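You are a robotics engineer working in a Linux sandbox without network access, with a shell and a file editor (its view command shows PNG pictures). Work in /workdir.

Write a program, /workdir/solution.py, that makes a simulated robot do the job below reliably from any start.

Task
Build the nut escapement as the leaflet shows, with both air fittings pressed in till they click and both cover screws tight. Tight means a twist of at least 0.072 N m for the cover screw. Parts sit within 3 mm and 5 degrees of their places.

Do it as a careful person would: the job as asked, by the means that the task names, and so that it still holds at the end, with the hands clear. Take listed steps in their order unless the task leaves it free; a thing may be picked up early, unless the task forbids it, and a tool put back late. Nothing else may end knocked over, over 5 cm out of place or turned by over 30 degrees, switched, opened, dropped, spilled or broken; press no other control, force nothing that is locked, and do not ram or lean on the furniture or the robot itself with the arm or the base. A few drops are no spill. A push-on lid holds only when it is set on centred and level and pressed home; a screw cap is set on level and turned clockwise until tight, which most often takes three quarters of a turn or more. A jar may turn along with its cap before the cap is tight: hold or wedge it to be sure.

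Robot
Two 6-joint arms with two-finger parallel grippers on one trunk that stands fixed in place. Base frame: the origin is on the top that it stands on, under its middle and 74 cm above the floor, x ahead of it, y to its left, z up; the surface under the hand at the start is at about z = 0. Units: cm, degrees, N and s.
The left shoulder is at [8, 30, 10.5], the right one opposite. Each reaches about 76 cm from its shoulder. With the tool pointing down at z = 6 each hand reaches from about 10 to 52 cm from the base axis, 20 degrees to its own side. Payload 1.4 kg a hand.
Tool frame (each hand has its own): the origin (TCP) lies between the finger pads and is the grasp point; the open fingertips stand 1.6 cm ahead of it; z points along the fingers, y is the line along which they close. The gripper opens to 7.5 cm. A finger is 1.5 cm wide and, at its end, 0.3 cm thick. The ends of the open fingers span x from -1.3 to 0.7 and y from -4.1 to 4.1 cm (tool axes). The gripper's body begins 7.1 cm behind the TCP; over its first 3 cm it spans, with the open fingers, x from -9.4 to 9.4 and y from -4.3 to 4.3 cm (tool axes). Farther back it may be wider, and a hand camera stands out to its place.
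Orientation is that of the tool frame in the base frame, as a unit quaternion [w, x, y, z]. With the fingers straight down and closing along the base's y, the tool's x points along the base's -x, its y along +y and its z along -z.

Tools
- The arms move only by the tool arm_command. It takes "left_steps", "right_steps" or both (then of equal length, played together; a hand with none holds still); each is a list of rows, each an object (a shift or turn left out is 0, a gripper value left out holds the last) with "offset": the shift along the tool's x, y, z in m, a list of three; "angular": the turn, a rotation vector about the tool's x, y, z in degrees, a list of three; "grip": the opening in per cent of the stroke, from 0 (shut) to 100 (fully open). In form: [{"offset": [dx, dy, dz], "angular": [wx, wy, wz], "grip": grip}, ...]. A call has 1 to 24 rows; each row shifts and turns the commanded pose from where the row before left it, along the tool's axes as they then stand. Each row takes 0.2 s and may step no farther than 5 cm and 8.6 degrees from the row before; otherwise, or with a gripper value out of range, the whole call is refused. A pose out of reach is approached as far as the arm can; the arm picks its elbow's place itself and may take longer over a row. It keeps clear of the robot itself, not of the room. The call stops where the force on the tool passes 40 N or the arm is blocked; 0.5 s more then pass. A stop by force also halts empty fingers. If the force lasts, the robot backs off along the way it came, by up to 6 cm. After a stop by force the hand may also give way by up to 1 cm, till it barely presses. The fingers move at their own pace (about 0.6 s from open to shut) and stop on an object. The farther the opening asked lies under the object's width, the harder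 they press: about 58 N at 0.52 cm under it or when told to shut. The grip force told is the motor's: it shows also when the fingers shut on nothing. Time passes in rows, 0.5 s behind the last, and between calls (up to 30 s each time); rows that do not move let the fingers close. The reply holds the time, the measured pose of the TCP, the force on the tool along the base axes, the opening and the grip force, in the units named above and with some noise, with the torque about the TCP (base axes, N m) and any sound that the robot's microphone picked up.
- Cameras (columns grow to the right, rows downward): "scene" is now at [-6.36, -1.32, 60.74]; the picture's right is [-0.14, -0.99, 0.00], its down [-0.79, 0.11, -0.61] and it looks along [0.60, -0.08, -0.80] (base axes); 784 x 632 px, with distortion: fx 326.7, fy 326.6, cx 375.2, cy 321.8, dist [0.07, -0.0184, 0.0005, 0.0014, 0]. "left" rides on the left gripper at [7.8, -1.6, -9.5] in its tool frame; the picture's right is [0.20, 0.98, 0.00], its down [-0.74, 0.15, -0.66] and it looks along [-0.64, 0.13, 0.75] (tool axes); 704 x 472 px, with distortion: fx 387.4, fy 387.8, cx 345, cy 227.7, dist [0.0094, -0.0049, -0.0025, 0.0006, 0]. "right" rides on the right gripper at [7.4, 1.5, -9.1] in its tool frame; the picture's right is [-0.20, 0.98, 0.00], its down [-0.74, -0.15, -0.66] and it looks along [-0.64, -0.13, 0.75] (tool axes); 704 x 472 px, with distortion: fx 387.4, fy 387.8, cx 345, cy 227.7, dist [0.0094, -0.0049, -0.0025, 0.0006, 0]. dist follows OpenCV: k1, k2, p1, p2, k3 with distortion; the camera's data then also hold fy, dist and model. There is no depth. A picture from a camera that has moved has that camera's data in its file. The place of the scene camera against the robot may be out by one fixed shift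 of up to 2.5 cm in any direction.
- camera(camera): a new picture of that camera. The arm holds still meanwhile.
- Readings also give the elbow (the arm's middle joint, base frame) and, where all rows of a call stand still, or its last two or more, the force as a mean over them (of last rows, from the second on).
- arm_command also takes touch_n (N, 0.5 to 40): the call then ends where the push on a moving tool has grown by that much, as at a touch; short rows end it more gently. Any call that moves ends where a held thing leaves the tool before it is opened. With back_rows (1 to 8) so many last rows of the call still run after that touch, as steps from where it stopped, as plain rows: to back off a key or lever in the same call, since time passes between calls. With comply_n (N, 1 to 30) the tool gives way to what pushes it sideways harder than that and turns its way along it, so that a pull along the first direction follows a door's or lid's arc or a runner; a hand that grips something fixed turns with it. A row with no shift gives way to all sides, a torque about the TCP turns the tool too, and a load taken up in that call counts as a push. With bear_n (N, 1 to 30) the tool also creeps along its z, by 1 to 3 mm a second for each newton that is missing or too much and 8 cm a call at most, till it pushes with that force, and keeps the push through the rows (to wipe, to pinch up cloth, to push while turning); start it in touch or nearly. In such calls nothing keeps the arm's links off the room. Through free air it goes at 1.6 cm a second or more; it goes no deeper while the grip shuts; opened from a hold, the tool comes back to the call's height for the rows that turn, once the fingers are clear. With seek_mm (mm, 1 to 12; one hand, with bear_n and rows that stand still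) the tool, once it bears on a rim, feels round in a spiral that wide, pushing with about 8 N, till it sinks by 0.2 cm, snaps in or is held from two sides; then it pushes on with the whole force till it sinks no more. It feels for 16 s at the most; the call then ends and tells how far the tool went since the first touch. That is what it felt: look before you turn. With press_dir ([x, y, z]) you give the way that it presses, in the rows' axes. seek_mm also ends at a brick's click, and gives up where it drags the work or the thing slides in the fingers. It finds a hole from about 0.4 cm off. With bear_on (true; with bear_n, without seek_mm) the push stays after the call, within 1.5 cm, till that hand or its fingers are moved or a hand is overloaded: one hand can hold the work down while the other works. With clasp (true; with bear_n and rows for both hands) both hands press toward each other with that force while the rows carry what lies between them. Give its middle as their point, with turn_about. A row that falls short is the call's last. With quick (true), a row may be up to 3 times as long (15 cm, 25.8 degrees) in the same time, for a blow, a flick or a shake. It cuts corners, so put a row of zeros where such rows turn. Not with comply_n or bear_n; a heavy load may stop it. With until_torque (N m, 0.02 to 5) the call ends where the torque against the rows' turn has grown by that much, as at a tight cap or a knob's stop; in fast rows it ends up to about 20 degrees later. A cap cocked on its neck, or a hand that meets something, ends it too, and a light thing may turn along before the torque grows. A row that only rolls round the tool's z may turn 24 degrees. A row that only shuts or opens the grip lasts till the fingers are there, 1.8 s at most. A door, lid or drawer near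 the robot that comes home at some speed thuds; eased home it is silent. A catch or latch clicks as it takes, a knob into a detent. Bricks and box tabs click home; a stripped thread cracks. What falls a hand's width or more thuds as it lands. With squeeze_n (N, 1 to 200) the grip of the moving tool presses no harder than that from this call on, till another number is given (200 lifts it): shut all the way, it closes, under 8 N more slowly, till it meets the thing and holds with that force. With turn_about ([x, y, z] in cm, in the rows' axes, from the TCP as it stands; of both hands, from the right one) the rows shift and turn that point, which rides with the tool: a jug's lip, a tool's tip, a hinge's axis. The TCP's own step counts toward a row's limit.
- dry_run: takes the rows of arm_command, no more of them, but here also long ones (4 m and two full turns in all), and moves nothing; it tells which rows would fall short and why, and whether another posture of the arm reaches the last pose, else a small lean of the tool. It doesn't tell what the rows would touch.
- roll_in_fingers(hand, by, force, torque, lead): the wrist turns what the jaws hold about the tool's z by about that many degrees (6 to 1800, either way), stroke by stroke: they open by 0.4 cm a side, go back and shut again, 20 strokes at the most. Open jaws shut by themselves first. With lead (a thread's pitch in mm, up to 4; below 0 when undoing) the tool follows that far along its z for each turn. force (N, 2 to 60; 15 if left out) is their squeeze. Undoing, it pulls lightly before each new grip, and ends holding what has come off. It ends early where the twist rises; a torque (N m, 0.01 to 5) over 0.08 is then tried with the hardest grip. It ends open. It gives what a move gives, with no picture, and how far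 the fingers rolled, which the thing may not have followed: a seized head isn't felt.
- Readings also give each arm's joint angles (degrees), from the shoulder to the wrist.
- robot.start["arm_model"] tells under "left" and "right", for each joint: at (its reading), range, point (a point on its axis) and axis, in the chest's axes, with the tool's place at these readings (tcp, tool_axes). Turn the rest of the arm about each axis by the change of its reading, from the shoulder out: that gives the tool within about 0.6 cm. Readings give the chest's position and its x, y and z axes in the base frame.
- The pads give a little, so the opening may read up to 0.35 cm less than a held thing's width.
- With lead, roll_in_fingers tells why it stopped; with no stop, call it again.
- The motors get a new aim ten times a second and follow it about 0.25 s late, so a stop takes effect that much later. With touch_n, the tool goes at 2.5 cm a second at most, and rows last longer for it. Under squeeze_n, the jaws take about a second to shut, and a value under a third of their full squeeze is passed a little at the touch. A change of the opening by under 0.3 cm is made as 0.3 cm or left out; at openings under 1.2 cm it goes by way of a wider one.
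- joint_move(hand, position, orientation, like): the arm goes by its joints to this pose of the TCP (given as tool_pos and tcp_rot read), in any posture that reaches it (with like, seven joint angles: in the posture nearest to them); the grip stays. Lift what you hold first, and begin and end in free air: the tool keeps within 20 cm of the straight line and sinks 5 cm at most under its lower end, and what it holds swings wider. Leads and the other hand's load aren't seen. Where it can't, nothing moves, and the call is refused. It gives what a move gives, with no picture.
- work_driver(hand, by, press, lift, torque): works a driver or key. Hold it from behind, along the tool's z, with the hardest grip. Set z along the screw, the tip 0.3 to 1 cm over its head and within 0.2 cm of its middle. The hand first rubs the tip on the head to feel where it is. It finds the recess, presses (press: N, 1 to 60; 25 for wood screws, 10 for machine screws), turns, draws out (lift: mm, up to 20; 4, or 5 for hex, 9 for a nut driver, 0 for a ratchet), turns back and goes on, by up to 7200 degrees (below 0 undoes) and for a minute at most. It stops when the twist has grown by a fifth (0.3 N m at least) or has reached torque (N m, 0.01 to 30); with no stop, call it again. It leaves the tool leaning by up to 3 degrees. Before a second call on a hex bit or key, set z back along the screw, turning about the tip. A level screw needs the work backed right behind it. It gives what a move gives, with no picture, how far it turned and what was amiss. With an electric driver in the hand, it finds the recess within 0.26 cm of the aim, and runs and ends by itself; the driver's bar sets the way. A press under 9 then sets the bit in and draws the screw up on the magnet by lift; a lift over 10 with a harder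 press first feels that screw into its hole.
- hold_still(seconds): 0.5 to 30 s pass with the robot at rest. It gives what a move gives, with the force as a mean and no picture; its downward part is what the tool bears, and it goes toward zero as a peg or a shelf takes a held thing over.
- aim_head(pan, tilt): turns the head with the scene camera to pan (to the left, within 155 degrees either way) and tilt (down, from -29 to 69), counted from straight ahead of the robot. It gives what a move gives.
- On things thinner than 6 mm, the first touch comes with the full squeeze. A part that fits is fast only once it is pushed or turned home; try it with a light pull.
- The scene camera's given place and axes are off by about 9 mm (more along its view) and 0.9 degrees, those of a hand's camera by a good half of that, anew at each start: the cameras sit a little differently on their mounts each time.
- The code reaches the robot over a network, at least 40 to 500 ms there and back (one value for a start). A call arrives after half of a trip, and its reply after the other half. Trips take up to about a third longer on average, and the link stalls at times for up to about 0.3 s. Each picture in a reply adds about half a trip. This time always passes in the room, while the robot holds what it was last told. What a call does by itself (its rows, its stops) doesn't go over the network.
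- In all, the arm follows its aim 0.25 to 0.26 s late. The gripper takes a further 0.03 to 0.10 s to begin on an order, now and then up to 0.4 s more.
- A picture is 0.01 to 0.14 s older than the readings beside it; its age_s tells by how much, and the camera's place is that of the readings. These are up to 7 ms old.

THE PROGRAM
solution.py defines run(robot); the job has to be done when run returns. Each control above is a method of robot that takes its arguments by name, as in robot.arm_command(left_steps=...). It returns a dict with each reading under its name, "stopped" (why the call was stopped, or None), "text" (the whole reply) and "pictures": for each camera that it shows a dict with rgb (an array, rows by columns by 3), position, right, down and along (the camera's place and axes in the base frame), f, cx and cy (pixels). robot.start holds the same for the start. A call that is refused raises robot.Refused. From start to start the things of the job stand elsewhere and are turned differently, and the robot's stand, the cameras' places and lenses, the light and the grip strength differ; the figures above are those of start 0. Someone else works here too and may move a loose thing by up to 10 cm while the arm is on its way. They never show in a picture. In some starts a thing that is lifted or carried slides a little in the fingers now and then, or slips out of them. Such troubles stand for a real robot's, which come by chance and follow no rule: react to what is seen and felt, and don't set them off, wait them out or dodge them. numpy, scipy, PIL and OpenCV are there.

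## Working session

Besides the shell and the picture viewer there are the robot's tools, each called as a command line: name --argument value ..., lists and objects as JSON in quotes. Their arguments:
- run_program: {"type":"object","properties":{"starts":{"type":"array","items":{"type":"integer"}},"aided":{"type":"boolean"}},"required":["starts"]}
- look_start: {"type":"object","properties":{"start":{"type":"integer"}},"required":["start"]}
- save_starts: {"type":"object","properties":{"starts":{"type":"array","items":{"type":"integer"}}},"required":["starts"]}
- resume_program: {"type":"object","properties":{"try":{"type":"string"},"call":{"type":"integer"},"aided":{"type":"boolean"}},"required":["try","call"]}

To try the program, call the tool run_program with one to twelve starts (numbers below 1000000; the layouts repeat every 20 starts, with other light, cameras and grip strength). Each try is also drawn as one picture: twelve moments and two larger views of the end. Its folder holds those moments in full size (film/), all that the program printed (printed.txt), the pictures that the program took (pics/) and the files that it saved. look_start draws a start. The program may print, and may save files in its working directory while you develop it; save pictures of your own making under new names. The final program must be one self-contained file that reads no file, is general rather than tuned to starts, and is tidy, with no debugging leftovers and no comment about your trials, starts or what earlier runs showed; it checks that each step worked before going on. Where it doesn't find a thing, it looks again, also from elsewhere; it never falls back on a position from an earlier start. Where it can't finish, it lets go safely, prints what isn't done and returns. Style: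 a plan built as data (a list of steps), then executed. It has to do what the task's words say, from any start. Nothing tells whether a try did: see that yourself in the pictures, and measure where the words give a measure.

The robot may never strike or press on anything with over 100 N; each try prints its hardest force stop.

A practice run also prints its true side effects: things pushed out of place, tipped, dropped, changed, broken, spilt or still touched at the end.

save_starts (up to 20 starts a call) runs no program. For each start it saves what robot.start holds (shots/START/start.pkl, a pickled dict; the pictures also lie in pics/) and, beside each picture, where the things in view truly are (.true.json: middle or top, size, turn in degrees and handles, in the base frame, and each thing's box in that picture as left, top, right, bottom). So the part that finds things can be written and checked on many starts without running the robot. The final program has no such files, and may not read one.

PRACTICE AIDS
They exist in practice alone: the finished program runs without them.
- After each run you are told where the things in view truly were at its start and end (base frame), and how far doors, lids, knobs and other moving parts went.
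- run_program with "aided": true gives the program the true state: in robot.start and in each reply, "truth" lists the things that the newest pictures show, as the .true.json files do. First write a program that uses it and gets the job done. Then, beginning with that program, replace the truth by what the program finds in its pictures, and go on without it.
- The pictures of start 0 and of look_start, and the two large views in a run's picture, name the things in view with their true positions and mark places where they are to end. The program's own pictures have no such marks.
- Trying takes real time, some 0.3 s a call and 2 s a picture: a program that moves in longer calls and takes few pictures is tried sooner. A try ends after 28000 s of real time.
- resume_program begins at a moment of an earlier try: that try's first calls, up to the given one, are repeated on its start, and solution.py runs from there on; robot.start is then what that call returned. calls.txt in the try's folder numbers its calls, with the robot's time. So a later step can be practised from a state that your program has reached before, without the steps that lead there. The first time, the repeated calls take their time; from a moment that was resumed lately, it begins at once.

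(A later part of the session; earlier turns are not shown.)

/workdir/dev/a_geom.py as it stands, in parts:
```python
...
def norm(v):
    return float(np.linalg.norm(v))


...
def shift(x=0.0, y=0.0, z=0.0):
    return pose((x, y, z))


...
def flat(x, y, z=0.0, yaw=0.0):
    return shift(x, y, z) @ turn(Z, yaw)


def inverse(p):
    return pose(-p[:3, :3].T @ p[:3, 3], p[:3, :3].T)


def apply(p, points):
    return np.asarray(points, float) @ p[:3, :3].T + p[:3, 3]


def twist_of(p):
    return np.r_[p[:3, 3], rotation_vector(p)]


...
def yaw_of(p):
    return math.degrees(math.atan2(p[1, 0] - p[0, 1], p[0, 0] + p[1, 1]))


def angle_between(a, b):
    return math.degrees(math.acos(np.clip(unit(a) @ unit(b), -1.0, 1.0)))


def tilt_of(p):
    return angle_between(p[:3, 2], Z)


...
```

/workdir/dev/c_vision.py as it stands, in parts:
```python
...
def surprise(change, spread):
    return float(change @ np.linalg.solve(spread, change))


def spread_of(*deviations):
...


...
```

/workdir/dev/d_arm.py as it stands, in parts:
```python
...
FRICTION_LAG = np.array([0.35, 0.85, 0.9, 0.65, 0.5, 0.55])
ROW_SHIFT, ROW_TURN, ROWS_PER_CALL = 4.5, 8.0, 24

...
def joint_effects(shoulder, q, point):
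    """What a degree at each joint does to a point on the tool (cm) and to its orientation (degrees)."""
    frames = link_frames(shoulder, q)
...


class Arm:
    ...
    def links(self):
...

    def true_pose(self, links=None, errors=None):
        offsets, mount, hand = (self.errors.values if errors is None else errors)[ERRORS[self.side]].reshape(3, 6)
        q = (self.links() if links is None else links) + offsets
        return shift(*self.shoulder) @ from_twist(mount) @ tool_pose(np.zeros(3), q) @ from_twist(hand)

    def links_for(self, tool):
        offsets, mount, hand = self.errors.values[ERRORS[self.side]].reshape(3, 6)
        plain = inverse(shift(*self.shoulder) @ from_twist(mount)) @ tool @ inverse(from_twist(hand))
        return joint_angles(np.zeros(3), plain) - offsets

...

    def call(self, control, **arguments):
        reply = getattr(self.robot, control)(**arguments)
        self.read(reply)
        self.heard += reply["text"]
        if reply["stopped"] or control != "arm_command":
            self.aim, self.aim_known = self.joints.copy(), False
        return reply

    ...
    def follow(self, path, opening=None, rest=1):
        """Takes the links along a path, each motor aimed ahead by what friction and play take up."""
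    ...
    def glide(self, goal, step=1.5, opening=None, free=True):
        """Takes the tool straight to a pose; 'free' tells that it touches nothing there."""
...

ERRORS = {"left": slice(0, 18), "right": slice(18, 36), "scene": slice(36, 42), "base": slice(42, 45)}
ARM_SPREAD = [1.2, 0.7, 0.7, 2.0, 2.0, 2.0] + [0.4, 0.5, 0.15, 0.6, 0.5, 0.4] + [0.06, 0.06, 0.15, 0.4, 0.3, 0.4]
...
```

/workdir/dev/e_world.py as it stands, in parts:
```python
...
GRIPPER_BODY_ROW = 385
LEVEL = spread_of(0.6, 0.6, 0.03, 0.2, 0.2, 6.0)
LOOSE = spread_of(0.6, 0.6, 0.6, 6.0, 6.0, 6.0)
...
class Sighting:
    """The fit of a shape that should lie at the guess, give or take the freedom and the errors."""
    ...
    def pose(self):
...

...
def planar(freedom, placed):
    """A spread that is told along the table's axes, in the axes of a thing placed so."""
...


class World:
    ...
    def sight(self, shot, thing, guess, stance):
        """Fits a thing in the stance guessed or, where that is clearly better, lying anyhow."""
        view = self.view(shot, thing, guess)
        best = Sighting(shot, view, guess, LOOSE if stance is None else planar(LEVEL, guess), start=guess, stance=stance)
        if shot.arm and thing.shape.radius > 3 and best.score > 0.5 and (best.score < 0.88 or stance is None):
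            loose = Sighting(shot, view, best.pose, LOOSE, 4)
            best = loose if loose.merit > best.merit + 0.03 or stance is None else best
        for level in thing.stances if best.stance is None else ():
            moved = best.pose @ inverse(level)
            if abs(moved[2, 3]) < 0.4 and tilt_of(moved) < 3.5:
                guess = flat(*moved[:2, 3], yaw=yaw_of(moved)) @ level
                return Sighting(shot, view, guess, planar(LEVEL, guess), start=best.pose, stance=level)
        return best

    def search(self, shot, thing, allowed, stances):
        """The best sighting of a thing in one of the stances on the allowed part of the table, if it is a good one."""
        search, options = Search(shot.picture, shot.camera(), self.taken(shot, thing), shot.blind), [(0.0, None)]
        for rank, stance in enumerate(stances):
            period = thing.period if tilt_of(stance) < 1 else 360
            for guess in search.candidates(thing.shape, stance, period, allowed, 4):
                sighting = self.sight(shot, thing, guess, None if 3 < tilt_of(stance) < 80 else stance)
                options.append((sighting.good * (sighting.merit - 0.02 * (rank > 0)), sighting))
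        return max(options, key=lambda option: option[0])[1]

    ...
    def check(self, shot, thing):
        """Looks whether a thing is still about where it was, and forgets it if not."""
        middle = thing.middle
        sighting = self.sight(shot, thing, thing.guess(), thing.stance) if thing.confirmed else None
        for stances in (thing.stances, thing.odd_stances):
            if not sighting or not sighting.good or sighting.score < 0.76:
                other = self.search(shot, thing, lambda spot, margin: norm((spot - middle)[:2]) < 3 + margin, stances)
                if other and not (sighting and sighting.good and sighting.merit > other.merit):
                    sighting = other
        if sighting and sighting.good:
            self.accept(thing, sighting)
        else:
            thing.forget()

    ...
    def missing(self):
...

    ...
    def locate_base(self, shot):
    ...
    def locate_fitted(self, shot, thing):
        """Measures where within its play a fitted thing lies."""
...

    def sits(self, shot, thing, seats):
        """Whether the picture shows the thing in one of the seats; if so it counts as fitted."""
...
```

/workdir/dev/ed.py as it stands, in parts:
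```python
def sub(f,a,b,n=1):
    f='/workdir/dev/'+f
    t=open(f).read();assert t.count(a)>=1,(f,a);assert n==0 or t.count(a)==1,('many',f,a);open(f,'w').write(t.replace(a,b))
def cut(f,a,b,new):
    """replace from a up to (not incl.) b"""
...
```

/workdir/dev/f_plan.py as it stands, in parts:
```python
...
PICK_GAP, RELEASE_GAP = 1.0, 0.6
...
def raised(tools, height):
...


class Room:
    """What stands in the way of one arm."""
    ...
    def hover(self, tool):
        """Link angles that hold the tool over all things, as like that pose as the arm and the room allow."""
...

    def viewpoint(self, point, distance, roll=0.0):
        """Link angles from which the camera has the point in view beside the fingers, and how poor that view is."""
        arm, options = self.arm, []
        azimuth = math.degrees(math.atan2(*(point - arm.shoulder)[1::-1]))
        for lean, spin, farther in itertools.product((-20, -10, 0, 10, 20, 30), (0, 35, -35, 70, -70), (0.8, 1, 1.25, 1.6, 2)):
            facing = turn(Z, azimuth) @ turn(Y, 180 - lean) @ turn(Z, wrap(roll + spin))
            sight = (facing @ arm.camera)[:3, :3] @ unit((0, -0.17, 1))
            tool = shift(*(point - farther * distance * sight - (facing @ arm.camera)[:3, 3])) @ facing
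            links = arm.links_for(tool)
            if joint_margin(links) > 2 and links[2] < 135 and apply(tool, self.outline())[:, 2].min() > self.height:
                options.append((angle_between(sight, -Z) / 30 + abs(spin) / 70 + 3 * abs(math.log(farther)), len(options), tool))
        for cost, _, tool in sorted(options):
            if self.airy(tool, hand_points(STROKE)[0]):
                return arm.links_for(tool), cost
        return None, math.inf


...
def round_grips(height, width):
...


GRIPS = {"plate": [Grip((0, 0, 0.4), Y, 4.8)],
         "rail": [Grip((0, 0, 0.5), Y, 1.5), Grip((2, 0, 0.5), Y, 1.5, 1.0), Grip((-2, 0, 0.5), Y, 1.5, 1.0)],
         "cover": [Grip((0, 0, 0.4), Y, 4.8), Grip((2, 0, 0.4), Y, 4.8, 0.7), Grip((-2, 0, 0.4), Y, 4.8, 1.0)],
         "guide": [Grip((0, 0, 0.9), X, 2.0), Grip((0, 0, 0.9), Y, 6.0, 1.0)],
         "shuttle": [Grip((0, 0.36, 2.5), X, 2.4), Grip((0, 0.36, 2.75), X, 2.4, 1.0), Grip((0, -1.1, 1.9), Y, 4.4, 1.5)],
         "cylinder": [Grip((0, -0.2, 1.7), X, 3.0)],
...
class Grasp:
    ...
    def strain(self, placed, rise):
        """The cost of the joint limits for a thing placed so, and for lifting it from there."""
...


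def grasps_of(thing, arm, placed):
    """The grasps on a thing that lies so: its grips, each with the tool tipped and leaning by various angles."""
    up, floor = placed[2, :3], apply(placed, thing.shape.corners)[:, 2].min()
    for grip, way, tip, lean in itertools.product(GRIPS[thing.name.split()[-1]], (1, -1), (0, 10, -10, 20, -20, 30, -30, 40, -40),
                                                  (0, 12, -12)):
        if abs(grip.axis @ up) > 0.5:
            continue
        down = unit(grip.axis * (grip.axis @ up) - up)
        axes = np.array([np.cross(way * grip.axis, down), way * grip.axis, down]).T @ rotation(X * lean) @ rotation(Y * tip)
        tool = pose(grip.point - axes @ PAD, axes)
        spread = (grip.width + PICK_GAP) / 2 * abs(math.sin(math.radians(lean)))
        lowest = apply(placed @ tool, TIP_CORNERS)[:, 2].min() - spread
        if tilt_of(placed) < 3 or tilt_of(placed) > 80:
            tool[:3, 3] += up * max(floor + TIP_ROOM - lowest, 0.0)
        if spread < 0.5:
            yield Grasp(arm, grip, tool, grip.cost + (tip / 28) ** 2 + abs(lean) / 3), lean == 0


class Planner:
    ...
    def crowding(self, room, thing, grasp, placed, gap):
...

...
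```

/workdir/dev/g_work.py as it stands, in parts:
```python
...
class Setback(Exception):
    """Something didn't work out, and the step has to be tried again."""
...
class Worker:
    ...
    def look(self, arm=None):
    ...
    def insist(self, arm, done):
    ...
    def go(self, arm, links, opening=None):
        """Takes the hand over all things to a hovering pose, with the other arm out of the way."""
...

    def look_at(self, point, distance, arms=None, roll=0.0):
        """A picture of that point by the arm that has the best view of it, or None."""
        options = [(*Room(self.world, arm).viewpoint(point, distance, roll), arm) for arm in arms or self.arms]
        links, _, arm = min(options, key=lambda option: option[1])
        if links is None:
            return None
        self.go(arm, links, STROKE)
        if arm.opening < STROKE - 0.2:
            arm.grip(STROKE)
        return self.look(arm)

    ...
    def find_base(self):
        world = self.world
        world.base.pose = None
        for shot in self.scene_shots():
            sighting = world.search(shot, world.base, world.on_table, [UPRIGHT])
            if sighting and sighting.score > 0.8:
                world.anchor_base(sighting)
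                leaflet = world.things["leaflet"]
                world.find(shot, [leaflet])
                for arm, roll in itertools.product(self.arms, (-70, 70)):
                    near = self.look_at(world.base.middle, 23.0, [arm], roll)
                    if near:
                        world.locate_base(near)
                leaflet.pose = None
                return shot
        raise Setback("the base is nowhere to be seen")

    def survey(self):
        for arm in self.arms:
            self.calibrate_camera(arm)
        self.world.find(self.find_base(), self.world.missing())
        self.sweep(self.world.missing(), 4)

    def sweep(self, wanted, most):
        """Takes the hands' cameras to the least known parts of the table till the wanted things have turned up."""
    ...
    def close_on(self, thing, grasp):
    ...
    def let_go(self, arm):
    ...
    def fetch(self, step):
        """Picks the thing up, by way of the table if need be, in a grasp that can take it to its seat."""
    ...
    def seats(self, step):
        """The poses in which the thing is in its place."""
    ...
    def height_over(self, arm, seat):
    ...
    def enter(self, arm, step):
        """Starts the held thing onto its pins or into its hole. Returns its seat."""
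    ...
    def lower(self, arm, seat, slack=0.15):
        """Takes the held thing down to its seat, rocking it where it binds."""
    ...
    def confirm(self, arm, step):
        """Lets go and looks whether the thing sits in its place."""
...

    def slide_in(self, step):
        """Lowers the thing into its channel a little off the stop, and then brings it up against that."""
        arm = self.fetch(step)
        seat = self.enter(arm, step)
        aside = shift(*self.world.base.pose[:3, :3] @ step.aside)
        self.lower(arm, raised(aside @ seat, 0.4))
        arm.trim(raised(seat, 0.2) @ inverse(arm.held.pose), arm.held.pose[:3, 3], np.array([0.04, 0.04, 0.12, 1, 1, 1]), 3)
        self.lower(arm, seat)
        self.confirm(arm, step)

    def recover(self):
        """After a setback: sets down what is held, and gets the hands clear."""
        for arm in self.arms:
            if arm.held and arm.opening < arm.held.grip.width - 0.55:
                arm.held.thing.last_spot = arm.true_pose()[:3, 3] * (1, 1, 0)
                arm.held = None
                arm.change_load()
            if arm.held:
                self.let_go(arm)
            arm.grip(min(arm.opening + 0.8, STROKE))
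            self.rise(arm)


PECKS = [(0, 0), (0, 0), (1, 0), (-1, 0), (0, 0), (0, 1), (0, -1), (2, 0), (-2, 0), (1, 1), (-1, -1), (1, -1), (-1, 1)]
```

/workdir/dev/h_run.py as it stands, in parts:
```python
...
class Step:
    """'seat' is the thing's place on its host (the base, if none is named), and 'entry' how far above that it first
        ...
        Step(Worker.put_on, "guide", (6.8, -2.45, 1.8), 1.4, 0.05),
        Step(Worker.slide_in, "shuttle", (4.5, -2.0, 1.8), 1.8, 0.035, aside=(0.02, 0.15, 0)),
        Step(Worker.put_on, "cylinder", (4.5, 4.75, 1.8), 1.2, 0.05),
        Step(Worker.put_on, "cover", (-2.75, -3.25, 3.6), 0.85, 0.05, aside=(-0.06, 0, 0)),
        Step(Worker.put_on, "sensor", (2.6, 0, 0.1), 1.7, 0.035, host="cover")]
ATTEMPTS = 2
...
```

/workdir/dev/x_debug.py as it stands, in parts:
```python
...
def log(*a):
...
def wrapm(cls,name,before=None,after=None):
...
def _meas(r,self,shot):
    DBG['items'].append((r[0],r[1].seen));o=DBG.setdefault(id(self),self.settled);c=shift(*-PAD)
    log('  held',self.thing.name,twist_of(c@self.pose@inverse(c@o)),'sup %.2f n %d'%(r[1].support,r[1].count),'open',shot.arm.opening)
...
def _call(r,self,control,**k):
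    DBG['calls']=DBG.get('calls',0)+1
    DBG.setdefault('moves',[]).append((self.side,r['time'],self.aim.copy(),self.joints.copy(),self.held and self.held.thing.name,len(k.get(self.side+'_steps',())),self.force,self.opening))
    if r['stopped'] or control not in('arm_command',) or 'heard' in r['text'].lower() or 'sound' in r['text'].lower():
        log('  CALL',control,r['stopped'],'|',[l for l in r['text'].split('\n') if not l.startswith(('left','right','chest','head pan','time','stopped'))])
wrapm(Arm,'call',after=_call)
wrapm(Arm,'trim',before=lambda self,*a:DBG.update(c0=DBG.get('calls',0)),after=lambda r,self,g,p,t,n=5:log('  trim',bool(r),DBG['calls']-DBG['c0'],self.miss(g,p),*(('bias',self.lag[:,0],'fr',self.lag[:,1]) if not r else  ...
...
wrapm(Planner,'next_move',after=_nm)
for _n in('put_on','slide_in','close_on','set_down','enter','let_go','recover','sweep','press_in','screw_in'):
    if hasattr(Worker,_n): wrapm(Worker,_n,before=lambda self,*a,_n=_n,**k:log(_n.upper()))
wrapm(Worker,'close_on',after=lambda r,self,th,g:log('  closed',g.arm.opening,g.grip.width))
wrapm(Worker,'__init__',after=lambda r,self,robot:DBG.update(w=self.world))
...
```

View /workdir/tmp/a.png

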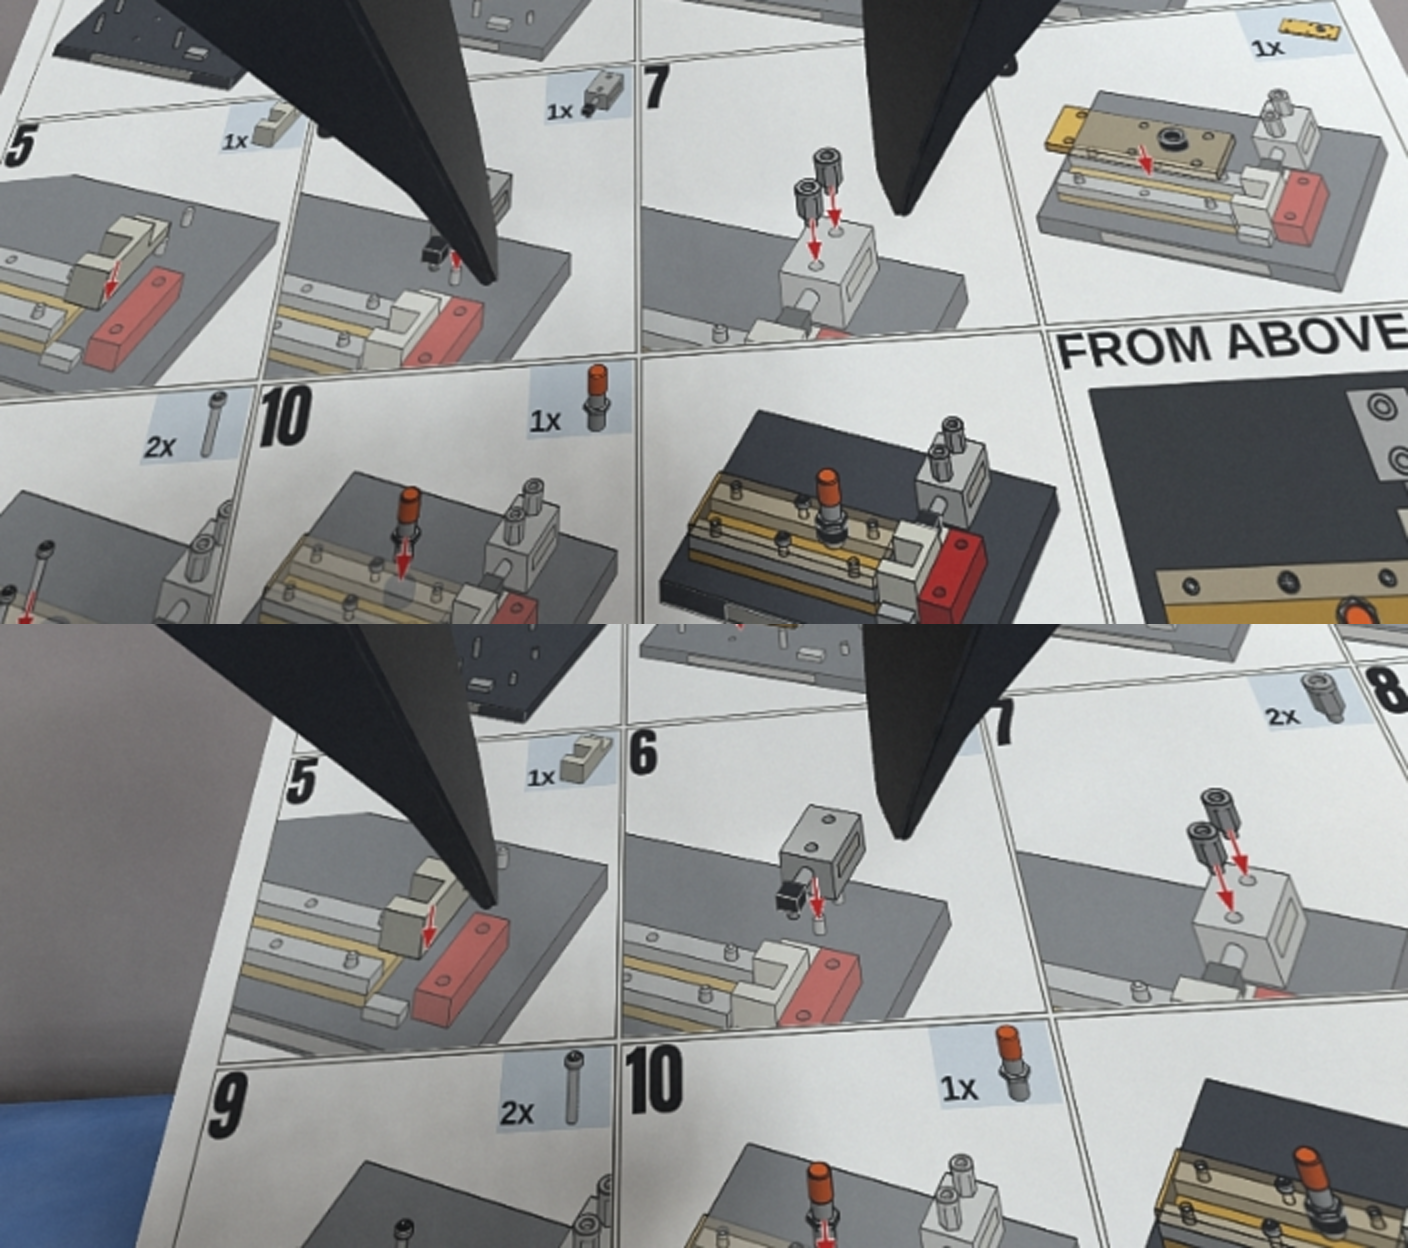

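```bash
cd /workdir/dev; cat > /tmp/e1.py <<'EOF'
import sys; sys.path.insert(0,'/workdir/dev')
from ed import *
cut('d_arm.py','ERRORS = {"left"',None,'''ERRORS = {"left": slice(0, 24), "right": slice(24, 48), "scene": slice(48, 54), "base": slice(54, 57)}
PASSING_SPREAD = [0.1, 0.08, 0.1, 0.2, 0.2, 0.3]
ARM_SPREAD = ([1.2, 0.7, 0.7, 2.0, 2.0, 2.0] + PASSING_SPREAD + [0.4, 0.5, 0.15, 0.6, 0.5, 0.4]
              + [0.06, 0.06, 0.15, 0.4, 0.3, 0.4])


class Errors:
    """A Kalman filter over the scene camera's offset, the base's place and, for each arm, the lasting and the
    passing offsets of its joints and those of its mount and its hand."""

    def __init__(self):
        self.values = np.zeros(57)
        self.spread = np.diag(np.square(ARM_SPREAD * 2 + [1.8] * 3 + [0.9] * 3 + [4.0, 4.0, 5.0]))

    def loosen(self, name, amounts):
        index = ERRORS[name].start + np.arange(len(amounts))
        self.spread[index, index] += np.square(amounts)

    def drift(self, side, motion):
        share, kept = math.exp(-(0.2 + norm(motion)) / 20), np.ones(len(self.values))
        kept[ERRORS[side]][6:12] = share
        self.values, self.spread = self.values * kept, self.spread * np.outer(kept, kept)
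        self.loosen(side, np.r_[0.003 * np.sqrt(np.abs(motion)), math.sqrt(1 - share ** 2) * np.array(PASSING_SPREAD)])

    def slopes(self, predict):
        """How a predicted pose depends on each error."""
        back, steps = inverse(predict(self.values)), 0.01 * np.eye(len(self.values))
        return np.array([twist_of(back @ predict(self.values + step)) / 0.01 for step in steps]).T

    def update(self, slopes, prior, change, posterior):
        """A large correction leaves some doubt behind, since the slopes hold for small ones only."""
        gain = self.spread @ slopes.T @ np.linalg.inv(prior)
        self.values = self.values + gain @ change
        self.spread = self.spread - gain @ (prior - posterior) @ gain.T + np.diag(np.square(0.1 * gain @ change))
''')
sub('d_arm.py','''        offsets, mount, hand = (self.errors.values if errors is None else errors)[ERRORS[self.side]].reshape(3, 6)
        q = (self.links() if links is None else links) + offsets
''','''        lasting, passing, mount, hand = (self.errors.values if errors is None else errors)[ERRORS[self.side]].reshape(4, 6)
        q = (self.links() if links is None else links) + lasting + passing
''')
sub('d_arm.py','''        offsets, mount, hand = self.errors.values[ERRORS[self.side]].reshape(3, 6)''','''        lasting, passing, mount, hand = self.errors.values[ERRORS[self.side]].reshape(4, 6)''')
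sub('d_arm.py','plain) - offsets','plain) - lasting - passing')
sub('d_arm.py','ROW_SHIFT, ROW_TURN,','STIFFNESS = np.array([1.4, 1.4, 1.4, 0.175, 0.175, 0.175])\nROW_SHIFT, ROW_TURN,')
sub('d_arm.py','''    def call(self, control''','''    def give(self, point, force):
        """By how much the joints yield when a point on the tool pushes with that force."""
        return math.degrees(0.01) * force @ joint_effects(self.shoulder, self.joints, apply(self.reading, point))[:3] / STIFFNESS

    def call(self, control''')
sub('e_world.py','LEVEL = spread_of(0.6, 0.6, 0.03, 0.2, 0.2, 6.0)','LEVEL = spread_of(0.6, 0.6, 0.05, 0.35, 0.35, 6.0)')
cut('e_world.py','        for level in thing.stances if best.stance is None else ():','    def search(self','''        if best.stance is None:
            level = min(thing.stances, key=lambda each: norm(each[2] - best.pose[2]))
            moved = best.pose @ inverse(level)
            if abs(moved[2, 3]) < 1.0 and tilt_of(moved) < 7:
                guess = flat(*moved[:2, 3], yaw=yaw_of(moved)) @ level
                lying_level = Sighting(shot, view, guess, planar(LEVEL, guess), start=best.pose, stance=level)
                if lying_level.merit > best.merit - 0.03 and surprise(lying_level.change, lying_level.prior) < 30:
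                    return lying_level
        return best

''')
sub('e_world.py','''        """Looks whether a thing is still about where it was, and forgets it if not."""
''','''        """Looks whether a thing is still about where it was, and forgets it if not."""
        if thing.fitted:
            return self.locate_base(shot) and self.locate_fitted(shot, thing)
''')
sub('f_plan.py','def viewpoint(self, point, distance, roll=0.0):','def viewpoint(self, point, distance, roll=0.0, slant=0.0):')
sub('f_plan.py','options.append((angle_between(sight, -Z) / 30 +','options.append((abs(angle_between(sight, -Z) - slant) / 30 +')
sub('g_work.py','def look_at(self, point, distance, arms=None, roll=0.0):','def look_at(self, point, distance, arms=None, roll=0.0, slant=0.0):')
sub('g_work.py','viewpoint(point, distance, roll), arm)','viewpoint(point, distance, roll, slant), arm)')
sub('g_work.py','''                for arm, roll in itertools.product(self.arms, (-70, 70)):
                    near = self.look_at(world.base.middle, 23.0, [arm], roll)
''','''                for arm, (roll, slant) in itertools.product(self.arms, ((-70, 0), (0, 60), (70, 0))):
                    near = self.look_at(world.base.middle, 23.0, [arm], roll, slant)
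''')
sub('g_work.py','''        self.sweep(self.world.missing(), 4)''','''        self.sweep([thing for thing in self.world.missing() if thing.name != "leaflet"], 4)''')
cut('g_work.py','    def slide_in(self, step):','    def recover(self):','''    def slide_in(self, step):
        """Lowers the thing along the side of its channel, well off the stop, and then slides it up against that."""
        arm = self.fetch(step)
        seat = self.enter(arm, step)
        axes = self.world.base.pose[:3, :3]
        self.lower(arm, shift(*axes @ (0.2, 0.4, 0)) @ seat)
        self.insist(arm, arm.glide(shift(*axes @ (0.05, -0.4, 0.03)) @ seat @ inverse(arm.held.pose), 0.15, free=False))
        self.height_over(arm, seat)
        self.confirm(arm, step)

    def grip_upright(self, arm, thing, grips):
        """Grips a thing that stands in its hole from straight above."""
        room, placed = Room(self.world, arm), thing.pose
        upright = flat(*placed[:3, 3])
        options = [(grasp.cost + grasp.strain(upright, 2.5) + self.planner.crowding(room, thing, grasp, upright, PICK_GAP), grasp)
                   for grasp, square in grasps_of(thing, arm, upright, grips) if square and grasp.cost < 0.2]
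        cost, grasp = min(options, key=lambda option: option[0])
        if cost == math.inf:
            raise Setback(f"no upright grasp fits the {thing.name}")
        thing.pose, thing.on_base = upright, inverse(self.world.base.pose) @ upright
        self.go(arm, room.hover(upright @ grasp.tool))
        self.close_on(thing, grasp)

    def press_in(self, step):
        """Starts a fitting in its hole, grips it anew from above and presses till it clicks."""
        arm = self.fetch(step)
        thing, seat = arm.held.thing, self.enter(arm, step)
        arm.heard = ""
        self.push(arm, seat, 3.0)
        self.let_go(arm)
        shot = self.look(arm)
        self.world.locate_base(shot)
        self.world.sits(shot, thing, self.seats(step))
        if thing.pose is None or norm((thing.pose - seat)[:2, 3]) > 0.4 or tilt_of(thing.pose) > 15:
            raise Setback(f"the {thing.name} doesn't stand in its hole")
        self.grip_upright(arm, thing, round_grips(1.9, 1.15))
        for force in (6, 12, 18, 24, 30):
            self.push(arm, seat, force)
            if "click" in arm.heard:
                break
        self.confirm(arm, step)

    def push(self, arm, seat, force):
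        """Presses the held thing straight down for a moment."""
        start, give = arm.links(), arm.give(arm.held.pose[:3, 3], -force * Z)
        self.insist(arm, arm.follow([start + share * give for share in np.linspace(0.2, 1, 5)], rest=2)[0])
        self.height_over(arm, seat)
        start = arm.links()
        self.insist(arm, arm.follow([start + share * give for share in (0.6, 0.3, 0.05)], rest=1)[0])
        return self.height_over(arm, seat)

    def screw_in(self, step):
        arm = self.fetch(step)
        thing, seat = arm.held.thing, self.enter(arm, step)
        self.lower(arm, raised(seat, 0.9))
        for _ in range(4):
            reply = arm.call("roll_in_fingers", hand=arm.side, by=1400, force=15, torque=0.1, lead=0.8)
            self.height_over(arm, seat)
            self.look(arm)
        self.confirm(arm, step)

''')
sub('f_plan.py','def grasps_of(thing, arm, placed):','def grasps_of(thing, arm, placed, grips=None):')
sub('f_plan.py','itertools.product(GRIPS[thing.name.split()[-1]], (1, -1)','itertools.product(grips or GRIPS[thing.name.split()[-1]], (1, -1)')
sub('h_run.py','aside=(0.02, 0.15, 0)','aside=(0.04, 0.3, 0)')
sub('h_run.py','''        Step(Worker.put_on, "cover", (-2.75, -3.25, 3.6), 0.85, 0.05, aside=(-0.06, 0, 0)),
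''','''        Step(Worker.press_in, "first fitting", (0, -1.3, 2.0), 0.8, 0.04, host="cylinder"),
        Step(Worker.press_in, "second fitting", (0, 1.3, 2.0), 0.8, 0.04, host="cylinder"),
        Step(Worker.put_on, "cover", (-2.75, -3.25, 3.6), 0.85, 0.05, aside=(-0.06, 0, 0)),
        Step(Worker.screw_in, "first screw", (0, -1.65, -2.7), 3.5, 0.035, host="cover"),
        Step(Worker.screw_in, "second screw", (0, 1.65, -2.7), 3.5, 0.035, host="cover"),
''')
# debug: truth, sounds, stable held reference
sub('x_debug.py',"o=DBG.setdefault(id(self),self.settled)","o=self.__dict__.setdefault('_first',self.settled)")
sub('x_debug.py',"'press_in','screw_in')","'press_in','screw_in','grip_upright')")
sub('x_debug.py',"wrapm(Worker,'close_on',after","wrapm(Worker,'push',before=lambda self,arm,seat,f:log('PUSH',f))\nwrapm(Worker,'close_on',after")
cut('x_debug.py',"    if r['stopped'] or control","wrapm(Arm,'call'","""    extra=[l for l in r['text'].split('\\n') if l and not l.startswith(('left','right','chest','head pan','time','stopped'))]
    if r['stopped'] or control not in('arm_command','joint_move') or extra: log('  CALL',control,r['stopped'],'|',extra)
""")
EOF
python3 /tmp/e1.py; cat > q1.py <<'EOF'
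PLAN=[s for s in PLAN if s.thing in('cylinder','first fitting','second fitting')]
ATTEMPTS=1
EOF
sh b.sh q1; cat mock.py | head -30; python3 t17.py 0 20
```

```text
from dbg import *
from e_world import *
LOGS=sorted(glob.glob('/workdir/runs/00[67]_start*/log.pkl'))
class Rob:
    def __init__(s,start): s.start=start
TN={'base':'escapement base','leaflet':'leaflet','guide':'red guide','plate':'brass wear plate','stand':'fitting stand','driver':'bench screwdriver','rail':'track rail','cover':'amber cover','plate rest':'plate rest','cover rest':'cover rest','holder':'screw holder','shuttle':'white shuttle','cylinder':'air cylinder','sensor':'orange sensor','fitting':'air fitting','screw':'cover screw'}
def tname(n): return TN[n.replace('first ','').replace('second ','')]
def load(p):
    d=pickle.load(open(p,'rb'));w=World(Rob(d['start']));L=d['log']
    for k,a in enumerate(w.arms):
        views=[]
        for e in L[3*k:3*k+3]:
            pic=Picture(e['pic'],w.mats[a.side]);pic.blind[385:]=1
            views.append(View(pic,fingers_shape(e['joints'][a.side][2])))
        exp=inverse(a.camera)
        a.camera=inverse(best_fit(views,exp,carried(spread_of(.35,.35,.9,.6,.6,.6),exp),6).seen)
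    return d,w
def shot_of(w,e):
    for a in w.arms:
        q,pl,op=e['joints'][a.side];a.errors.drift(a.side,q-a.joints);a.joints,a.play,a.opening=q,pl,op
    arm={'left':w.arms[0],'right':w.arms[1]}.get(e['cam'])
    return Shot(e['pic'],w.mats[e['cam']],w.errors,w.arms,arm)
def terr(d,thing,P=None):
    P=thing.pose if P is None else P
    c=apply(P,thing.shape.middle);T=[t for t in d['truth'] if t['name']==tname(thing.name)]
    if not T: return np.full(3,np.nan),np.nan
    t=min(T,key=lambda t:norm(c-t['centre']))
    per=thing.period
    return c-t['centre'],wrap((yaw_of(P)-t['yaw'])*360/per)*per/360
def allowed(s,m): return 4-m<s[0]<68+m and abs(s[1])<60+m
0 -8 pla:R10 rai:L10 rai:L10 gui:R10 shu:R0 fit:R10>L40 fit:R40 cov:L10 scr:R10 scr:R10 sen:R10 12s
1 -8 pla:R10 rai:L10 rai:L10 gui:R0 shu:R10 cyl:R0 fit:R40 cov:L10>L10 scr:R10 scr:R10 sen:R10 10s
2 -3 pla:L0 rai:L10 rai:L10 gui:L30 shu:R10 cyl:R10 fit:L40>L40 fit:L10>L40 cov:L10 scr:R10 scr:R10 sen:R0 14s
3 2 pla:L10 rai:L0 rai:L0 gui:R10 shu:R0 cyl:R0 fit:R10>R40 fit:R30 cov:L10 scr:R10 scr:R10 sen:R10 11s
4 12 pla:L10 rai:L0 rai:L0 gui:L10 shu:L10 cyl:R0>L10 fit:R10>L40 fit:R0>R30 cov:L10>L0 scr:R20 sen:L10 13s
5 -8 pla:R10 rai:L10 rai:L10 gui:R0 shu:R0 cyl:R10 fit:R0>R40 fit:R20>R40 cov:L10 scr:R10 scr:R10 sen:R10 13s
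6 -3 pla:L0 rai:L10 rai:L10 gui:L20 shu:R10 cyl:R0 fit:R20>L40 fit:R0>L40 cov:L0 scr:R10 scr:R10 sen:R30 14s
7 -3 pla:L10 rai:L0 rai:L10 gui:L20 shu:R0 cyl:R10 fit:R20>R40 fit:R10>R40 cov:L10 scr:R10 scr:R10 sen:R10 14s
8 2 pla:L0 rai:L0 rai:L10 gui:R0 shu:R0 cyl:L10 fit:L10>L40 fit:R0>L40 cov:L10 scr:R10 scr:R10 sen:R20 15s
9 7 pla:L10 rai:L0 rai:L0 gui:R10 shu:L10 cyl:R10 fit:R0>L40 fit:R0>L40 cov:L10 scr:R10 scr:R20 sen:R20 15s
10 2 pla:R30 rai:L10 rai:L0 gui:R0 shu:R10 cyl:R10>R10 fit:L0>L40 fit:L40 cov:L10 scr:R10 scr:R10 sen:R10 14s
11 12 rai:L10 rai:L0 gui:L0 shu:R10 cyl:R10 fit:L10>L40 fit:L40 cov:L10>L0 scr:R10 scr:R20 sen:L10 13s
12 -8 pla:R10 rai:R10 rai:R10 gui:R0 shu:R10 cyl:R0 fit:FAIL[ 54. -10.   1.] fit:R0>R40 cov:L10 scr:R10 scr:R10 sen:R10 14s
13 22 pla:L0 rai:L0 gui:L0 shu:L10 cyl:L10 fit:L30 fit:L0>L40 cov:L10 scr:L20 scr:L20 sen:L10 13s
14 22 pla:L10 rai:L0 rai:L0 gui:R20 shu:L0 cyl:R10>L10 fit:R22>L40 fit:L0>L40 cov:L10 scr:L10 scr:L20 sen:L10 18s
15 2 pla:L10 rai:L0 rai:L0 gui:R0 shu:L10 cyl:R10>R10 fit:R10>L40 fit:R0>R30 cov:L0 scr:R10 scr:R10 sen:R20 13s
16 -3 pla:FAIL[15. 24.  2.] rai:L0 rai:L0 gui:L20 shu:R10 cyl:R20>R0 fit:R10>L40 fit:R10>L40 cov:L10 scr:R10 scr:R10 sen:R10 17s
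17 2 pla:L0 rai:L0 rai:L0 gui:R10 shu:R10 cyl:R10 fit:R0>R40 fit:R10>L40 cov:L10>L0 scr:R10 scr:R10 sen:R10 14s
18 22 pla:L10 rai:L0 rai:L0 gui:R20 shu:L0 cyl:L10 fit:L30 fit:R30 cov:L0 scr:L10 scr:L10 sen:L10 8s
19 -3 pla:L30>L10 rai:L10 rai:L0 gui:R0 shu:R20 cyl:R10>R0 fit:FAIL[ 15. -30.   1.] fit:L40 cov:L0 scr:R10 scr:R10 sen:R10 10s
```

run_program --starts '[20,23,24,28]' --aided true

```text
start 20: the program ran to its end; ended at 234 s after 126 calls; force stops 0; side effects: none; picture: runs/018_start20/film.png
truly, at the start (base frame, cm): brass wear plate middle [17.9, 16.2, 1.6], turned -98.0 degrees; track rail middle [24.3, 15.3, 1.7], turned -98.0 degrees; track rail middle [28.9, 14.7, 1.7], turned -98.0 degrees; amber cover middle [42.0, 30.3, 0.9], turned -54.0 degrees; white shuttle middle [19.1, 2.0, 1.4], turned 161.0 degrees; red guide middle [23.4, -27.8, 0.9], turned 132.0 degrees; air cylinder middle [26.1, -44.0, 1.4], turned -31.0 degrees; orange sensor middle [44.5, -17.3, 2.6], turned -162.0 degrees; air fitting middle [21.3, -20.1, 0.6], turned 36.0 degrees; air fitting middle [53.6, -32.5, 0.6], turned -136.0 degrees; cover screw middle [45.5, -25.2, 2.4], turned -88.0 degrees; cover screw middle [45.6, -29.6, 2.4], turned -88.0 degrees; fitting stand middle [38.0, -31.5, 1.2], turned -90.0 degrees; screw holder middle [45.6, -27.4, 1.3], turned -88.0 degrees; cover rest middle [38.3, 21.3, 0.6], turned -100.0 degrees; plate rest middle [22.4, 15.6, 0.6], turned -98.0 degrees
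truly, at the end (base frame, cm): brass wear plate middle [17.9, 16.2, 1.6], turned -98.0 degrees; track rail middle [24.3, 15.3, 1.7], turned -98.0 degrees; track rail middle [28.9, 14.7, 1.7], turned -98.0 degrees; amber cover middle [42.0, 30.3, 0.9], turned -54.0 degrees; white shuttle middle [19.1, 2.0, 1.4], turned 161.0 degrees; red guide middle [23.4, -27.8, 0.9], turned 132.0 degrees; air cylinder middle [36.1, -12.3, 3.2], turned -90.0 degrees; orange sensor middle [44.5, -17.3, 2.6], turned -162.0 degrees; air fitting middle [32.3, -13.6, 2.4], turned 81.0 degrees; air fitting middle [53.6, -32.5, 0.6], turned -136.0 degrees; cover screw middle [45.5, -25.2, 2.4], turned -88.0 degrees; cover screw middle [45.6, -29.6, 2.4], turned -88.0 degrees; fitting stand middle [38.0, -31.5, 1.2], turned -90.0 degrees; screw holder middle [45.6, -27.4, 1.3], turned -88.0 degrees; plate rest middle [22.4, 15.6, 0.6], turned -98.0 degrees; cover rest middle [38.3, 21.3, 0.6], turned -100.0 degrees
Setback: the first fitting doesn't stand in its hole.
Not done: first fitting, second fitting.
fitted 1 pics 27 cpu 55

start 23: the program ran to its end; ended at 309 s after 181 calls; force stops 0; side effects: none; picture: runs/018_start23/film.png
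truly, at the start (base frame, cm): brass wear plate middle [22.8, 27.0, 1.6], turned -53.0 degrees; track rail middle [28.0, 30.9, 1.7], turned -53.0 degrees; track rail middle [31.6, 33.7, 1.7], turned -53.0 degrees; amber cover middle [53.4, 36.1, 0.9], turned 6.0 degrees; white shuttle middle [29.6, -23.6, 1.4], turned -112.0 degrees; red guide middle [44.4, -13.8, 0.9], turned 175.0 degrees; air cylinder middle [18.5, -19.9, 1.4], turned -57.0 degrees; orange sensor middle [27.4, -13.6, 2.6], turned 86.0 degrees; air fitting middle [24.6, -29.2, 0.6], turned 54.0 degrees; air fitting middle [50.4, -15.0, 0.6], turned -171.0 degrees; cover screw middle [45.7, -21.6, 2.4], turned -103.0 degrees; cover screw middle [44.7, -25.9, 2.4], turned -103.0 degrees; screw holder middle [45.2, -23.7, 1.3], turned -103.0 degrees; fitting stand middle [38.0, -21.5, 1.2], turned -90.0 degrees; cover rest middle [48.8, 28.6, 0.6], turned -77.0 degrees; plate rest middle [26.4, 29.7, 0.6], turned -53.0 degrees
truly, at the end (base frame, cm): brass wear plate middle [22.8, 27.0, 1.6], turned -53.0 degrees; track rail middle [28.0, 30.9, 1.7], turned -53.0 degrees; track rail middle [31.6, 33.7, 1.7], turned -53.0 degrees; amber cover middle [53.4, 36.1, 0.9], turned 6.0 degrees; white shuttle middle [29.6, -23.6, 1.4], turned -112.0 degrees; red guide middle [44.4, -13.8, 0.9], turned 175.0 degrees; air cylinder middle [36.1, -2.3, 3.2], turned -90.0 degrees; orange sensor middle [27.4, -13.6, 2.6], turned 86.0 degrees; air fitting middle [24.6, -29.2, 0.6], turned 54.0 degrees; air fitting middle [34.1, -5.5, 2.4], turned -31.0 degrees; cover screw middle [44.7, -25.9, 2.4], turned -103.0 degrees; plate rest middle [26.4, 29.7, 0.6], turned -53.0 degrees; fitting stand middle [38.0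, -21.5, 1.2], turned -90.0 degrees; screw holder middle [45.2, -23.7, 1.3], turned -103.0 degrees; cover rest middle [48.8, 28.6, 0.6], turned -77.0 degrees
Setback: the first fitting doesn't stand in its hole.
Not done: first fitting, second fitting.
fitted 1 pics 36 cpu 58

start 24: the program ran to its end; ended at 433 s after 268 calls; force stops 0; side effects: none; picture: runs/018_start24/film.png
truly, at the start (base frame, cm): brass wear plate middle [21.6, 37.4, 1.6], turned -121.0 degrees; track rail middle [27.1, 34.0, 1.7], turned -121.0 degrees; track rail middle [31.1, 31.6, 1.7], turned -121.0 degrees; amber cover middle [51.3, 41.4, 0.9], turned -172.0 degrees; white shuttle middle [17.9, -11.9, 1.4], turned -147.0 degrees; red guide middle [17.9, 2.2, 0.9], turned -156.0 degrees; air cylinder middle [35.5, -27.6, 1.4], turned 104.0 degrees; orange sensor middle [29.2, -4.7, 2.6], turned 155.0 degrees; air fitting middle [34.1, -5.3, 0.6], turned -75.0 degrees; air fitting middle [28.4, -27.5, 0.6], turned -142.0 degrees; cover screw middle [45.9, -8.5, 2.4], turned -77.0 degrees; cover screw middle [46.9, -12.8, 2.4], turned -77.0 degrees; cover rest middle [44.5, 34.6, 0.6], turned -96.0 degrees; bench screwdriver middle [47.2, 17.8, 1.5], turned -86.0 degrees; plate rest middle [25.4, 35.0, 0.6], turned -121.0 degrees; fitting stand middle [37.6, -12.7, 1.2], turned -86.0 degrees
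truly, at the end (base frame, cm): brass wear plate middle [21.6, 37.4, 1.6], turned -121.0 degrees; track rail middle [27.1, 34.0, 1.7], turned -121.0 degrees; track rail middle [31.1, 31.6, 1.7], turned -121.0 degrees; amber cover middle [51.3, 41.4, 0.9], turned -172.0 degrees; white shuttle middle [17.9, -11.9, 1.4], turned -147.0 degrees; red guide middle [17.9, 2.2, 0.9], turned -156.0 degrees; air cylinder middle [36.1, 7.8, 3.2], turned -91.0 degrees; orange sensor middle [29.2, -4.7, 2.6], turned 155.0 degrees; air fitting middle [38.8, 7.7, 5.3], turned -79.0 degrees; air fitting middle [36.2, 7.8, 5.2], turned 40.0 degrees; cover screw middle [45.9, -8.5, 2.4], turned -77.0 degrees; cover screw middle [46.9, -12.8, 2.4], turned -77.0 degrees; plate rest middle [25.4, 35.0, 0.6], turned -121.0 degrees; cover rest middle [44.5, 34.6, 0.6], turned -96.0 degrees; escapement base middle [32.8, 12.2, 2.2], turned -90.0 degrees; fitting stand middle [37.6, -12.7, 1.2], turned -86.0 degrees
Setback: no upright grasp fits the second fitting.
fitted 3 pics 39 cpu 66

start 28: the program ran to its end; ended at 507 s after 306 calls; force stops 0; side effects: none; picture: runs/018_start28/film.png
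truly, at the start (base frame, cm): brass wear plate middle [20.7, 23.1, 1.6], turned -104.0 degrees; track rail middle [27.0, 21.5, 1.7], turned -104.0 degrees; track rail middle [31.5, 20.4, 1.7], turned -104.0 degrees; amber cover middle [53.8, 37.3, 0.9], turned 88.0 degrees; white shuttle middle [28.3, -38.9, 1.4], turned -85.0 degrees; red guide middle [14.0, 0.9, 0.9], turned 147.0 degrees; air cylinder middle [13.0, -13.3, 1.4], turned 137.0 degrees; orange sensor middle [54.9, -25.3, 2.6], turned -100.0 degrees; air fitting middle [20.0, -6.8, 0.6], turned 45.0 degrees; air fitting middle [31.1, -26.4, 0.6], turned -165.0 degrees; cover screw middle [45.7, -12.9, 2.4], turned -84.0 degrees; cover screw middle [46.1, -17.3, 2.4], turned -84.0 degrees; fitting stand middle [38.0, -21.5, 1.2], turned -90.0 degrees; cover rest middle [48.1, 29.2, 0.6], turned -126.0 degrees; screw holder middle [45.9, -15.1, 1.3], turned -84.0 degrees; plate rest middle [25.1, 22.0, 0.6], turned -104.0 degrees
truly, at the end (base frame, cm): brass wear plate middle [20.7, 23.1, 1.6], turned -104.0 degrees; track rail middle [27.0, 21.5, 1.7], turned -104.0 degrees; track rail middle [31.5, 20.4, 1.7], turned -104.0 degrees; amber cover middle [53.8, 37.3, 0.9], turned 88.0 degrees; white shuttle middle [28.3, -38.9, 1.4], turned -85.0 degrees; red guide middle [14.0, 0.9, 0.9], turned 147.0 degrees; air cylinder middle [36.1, -2.2, 3.2], turned -90.0 degrees; orange sensor middle [54.9, -25.3, 2.6], turned -100.0 degrees; air fitting middle [38.0, -2.1, 5.2], turned -92.0 degrees; air fitting middle [31.1, -26.4, 0.6], turned -165.0 degrees; cover screw middle [45.7, -12.9, 2.4], turned -84.0 degrees; cover screw middle [46.1, -17.3, 2.4], turned -84.0 degrees; plate rest middle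 [25.1, 22.0, 0.6], turned -104.0 degrees; fitting stand middle [38.0, -21.5, 1.2], turned -90.0 degrees; cover rest middle [48.1, 29.2, 0.6], turned -126.0 degrees; screw holder middle [45.9, -15.1, 1.3], turned -84.0 degrees
Setback: the first fitting doesn't go in.
Not done: first fitting, second fitting.
fitted 1 pics 35 cpu 54
```

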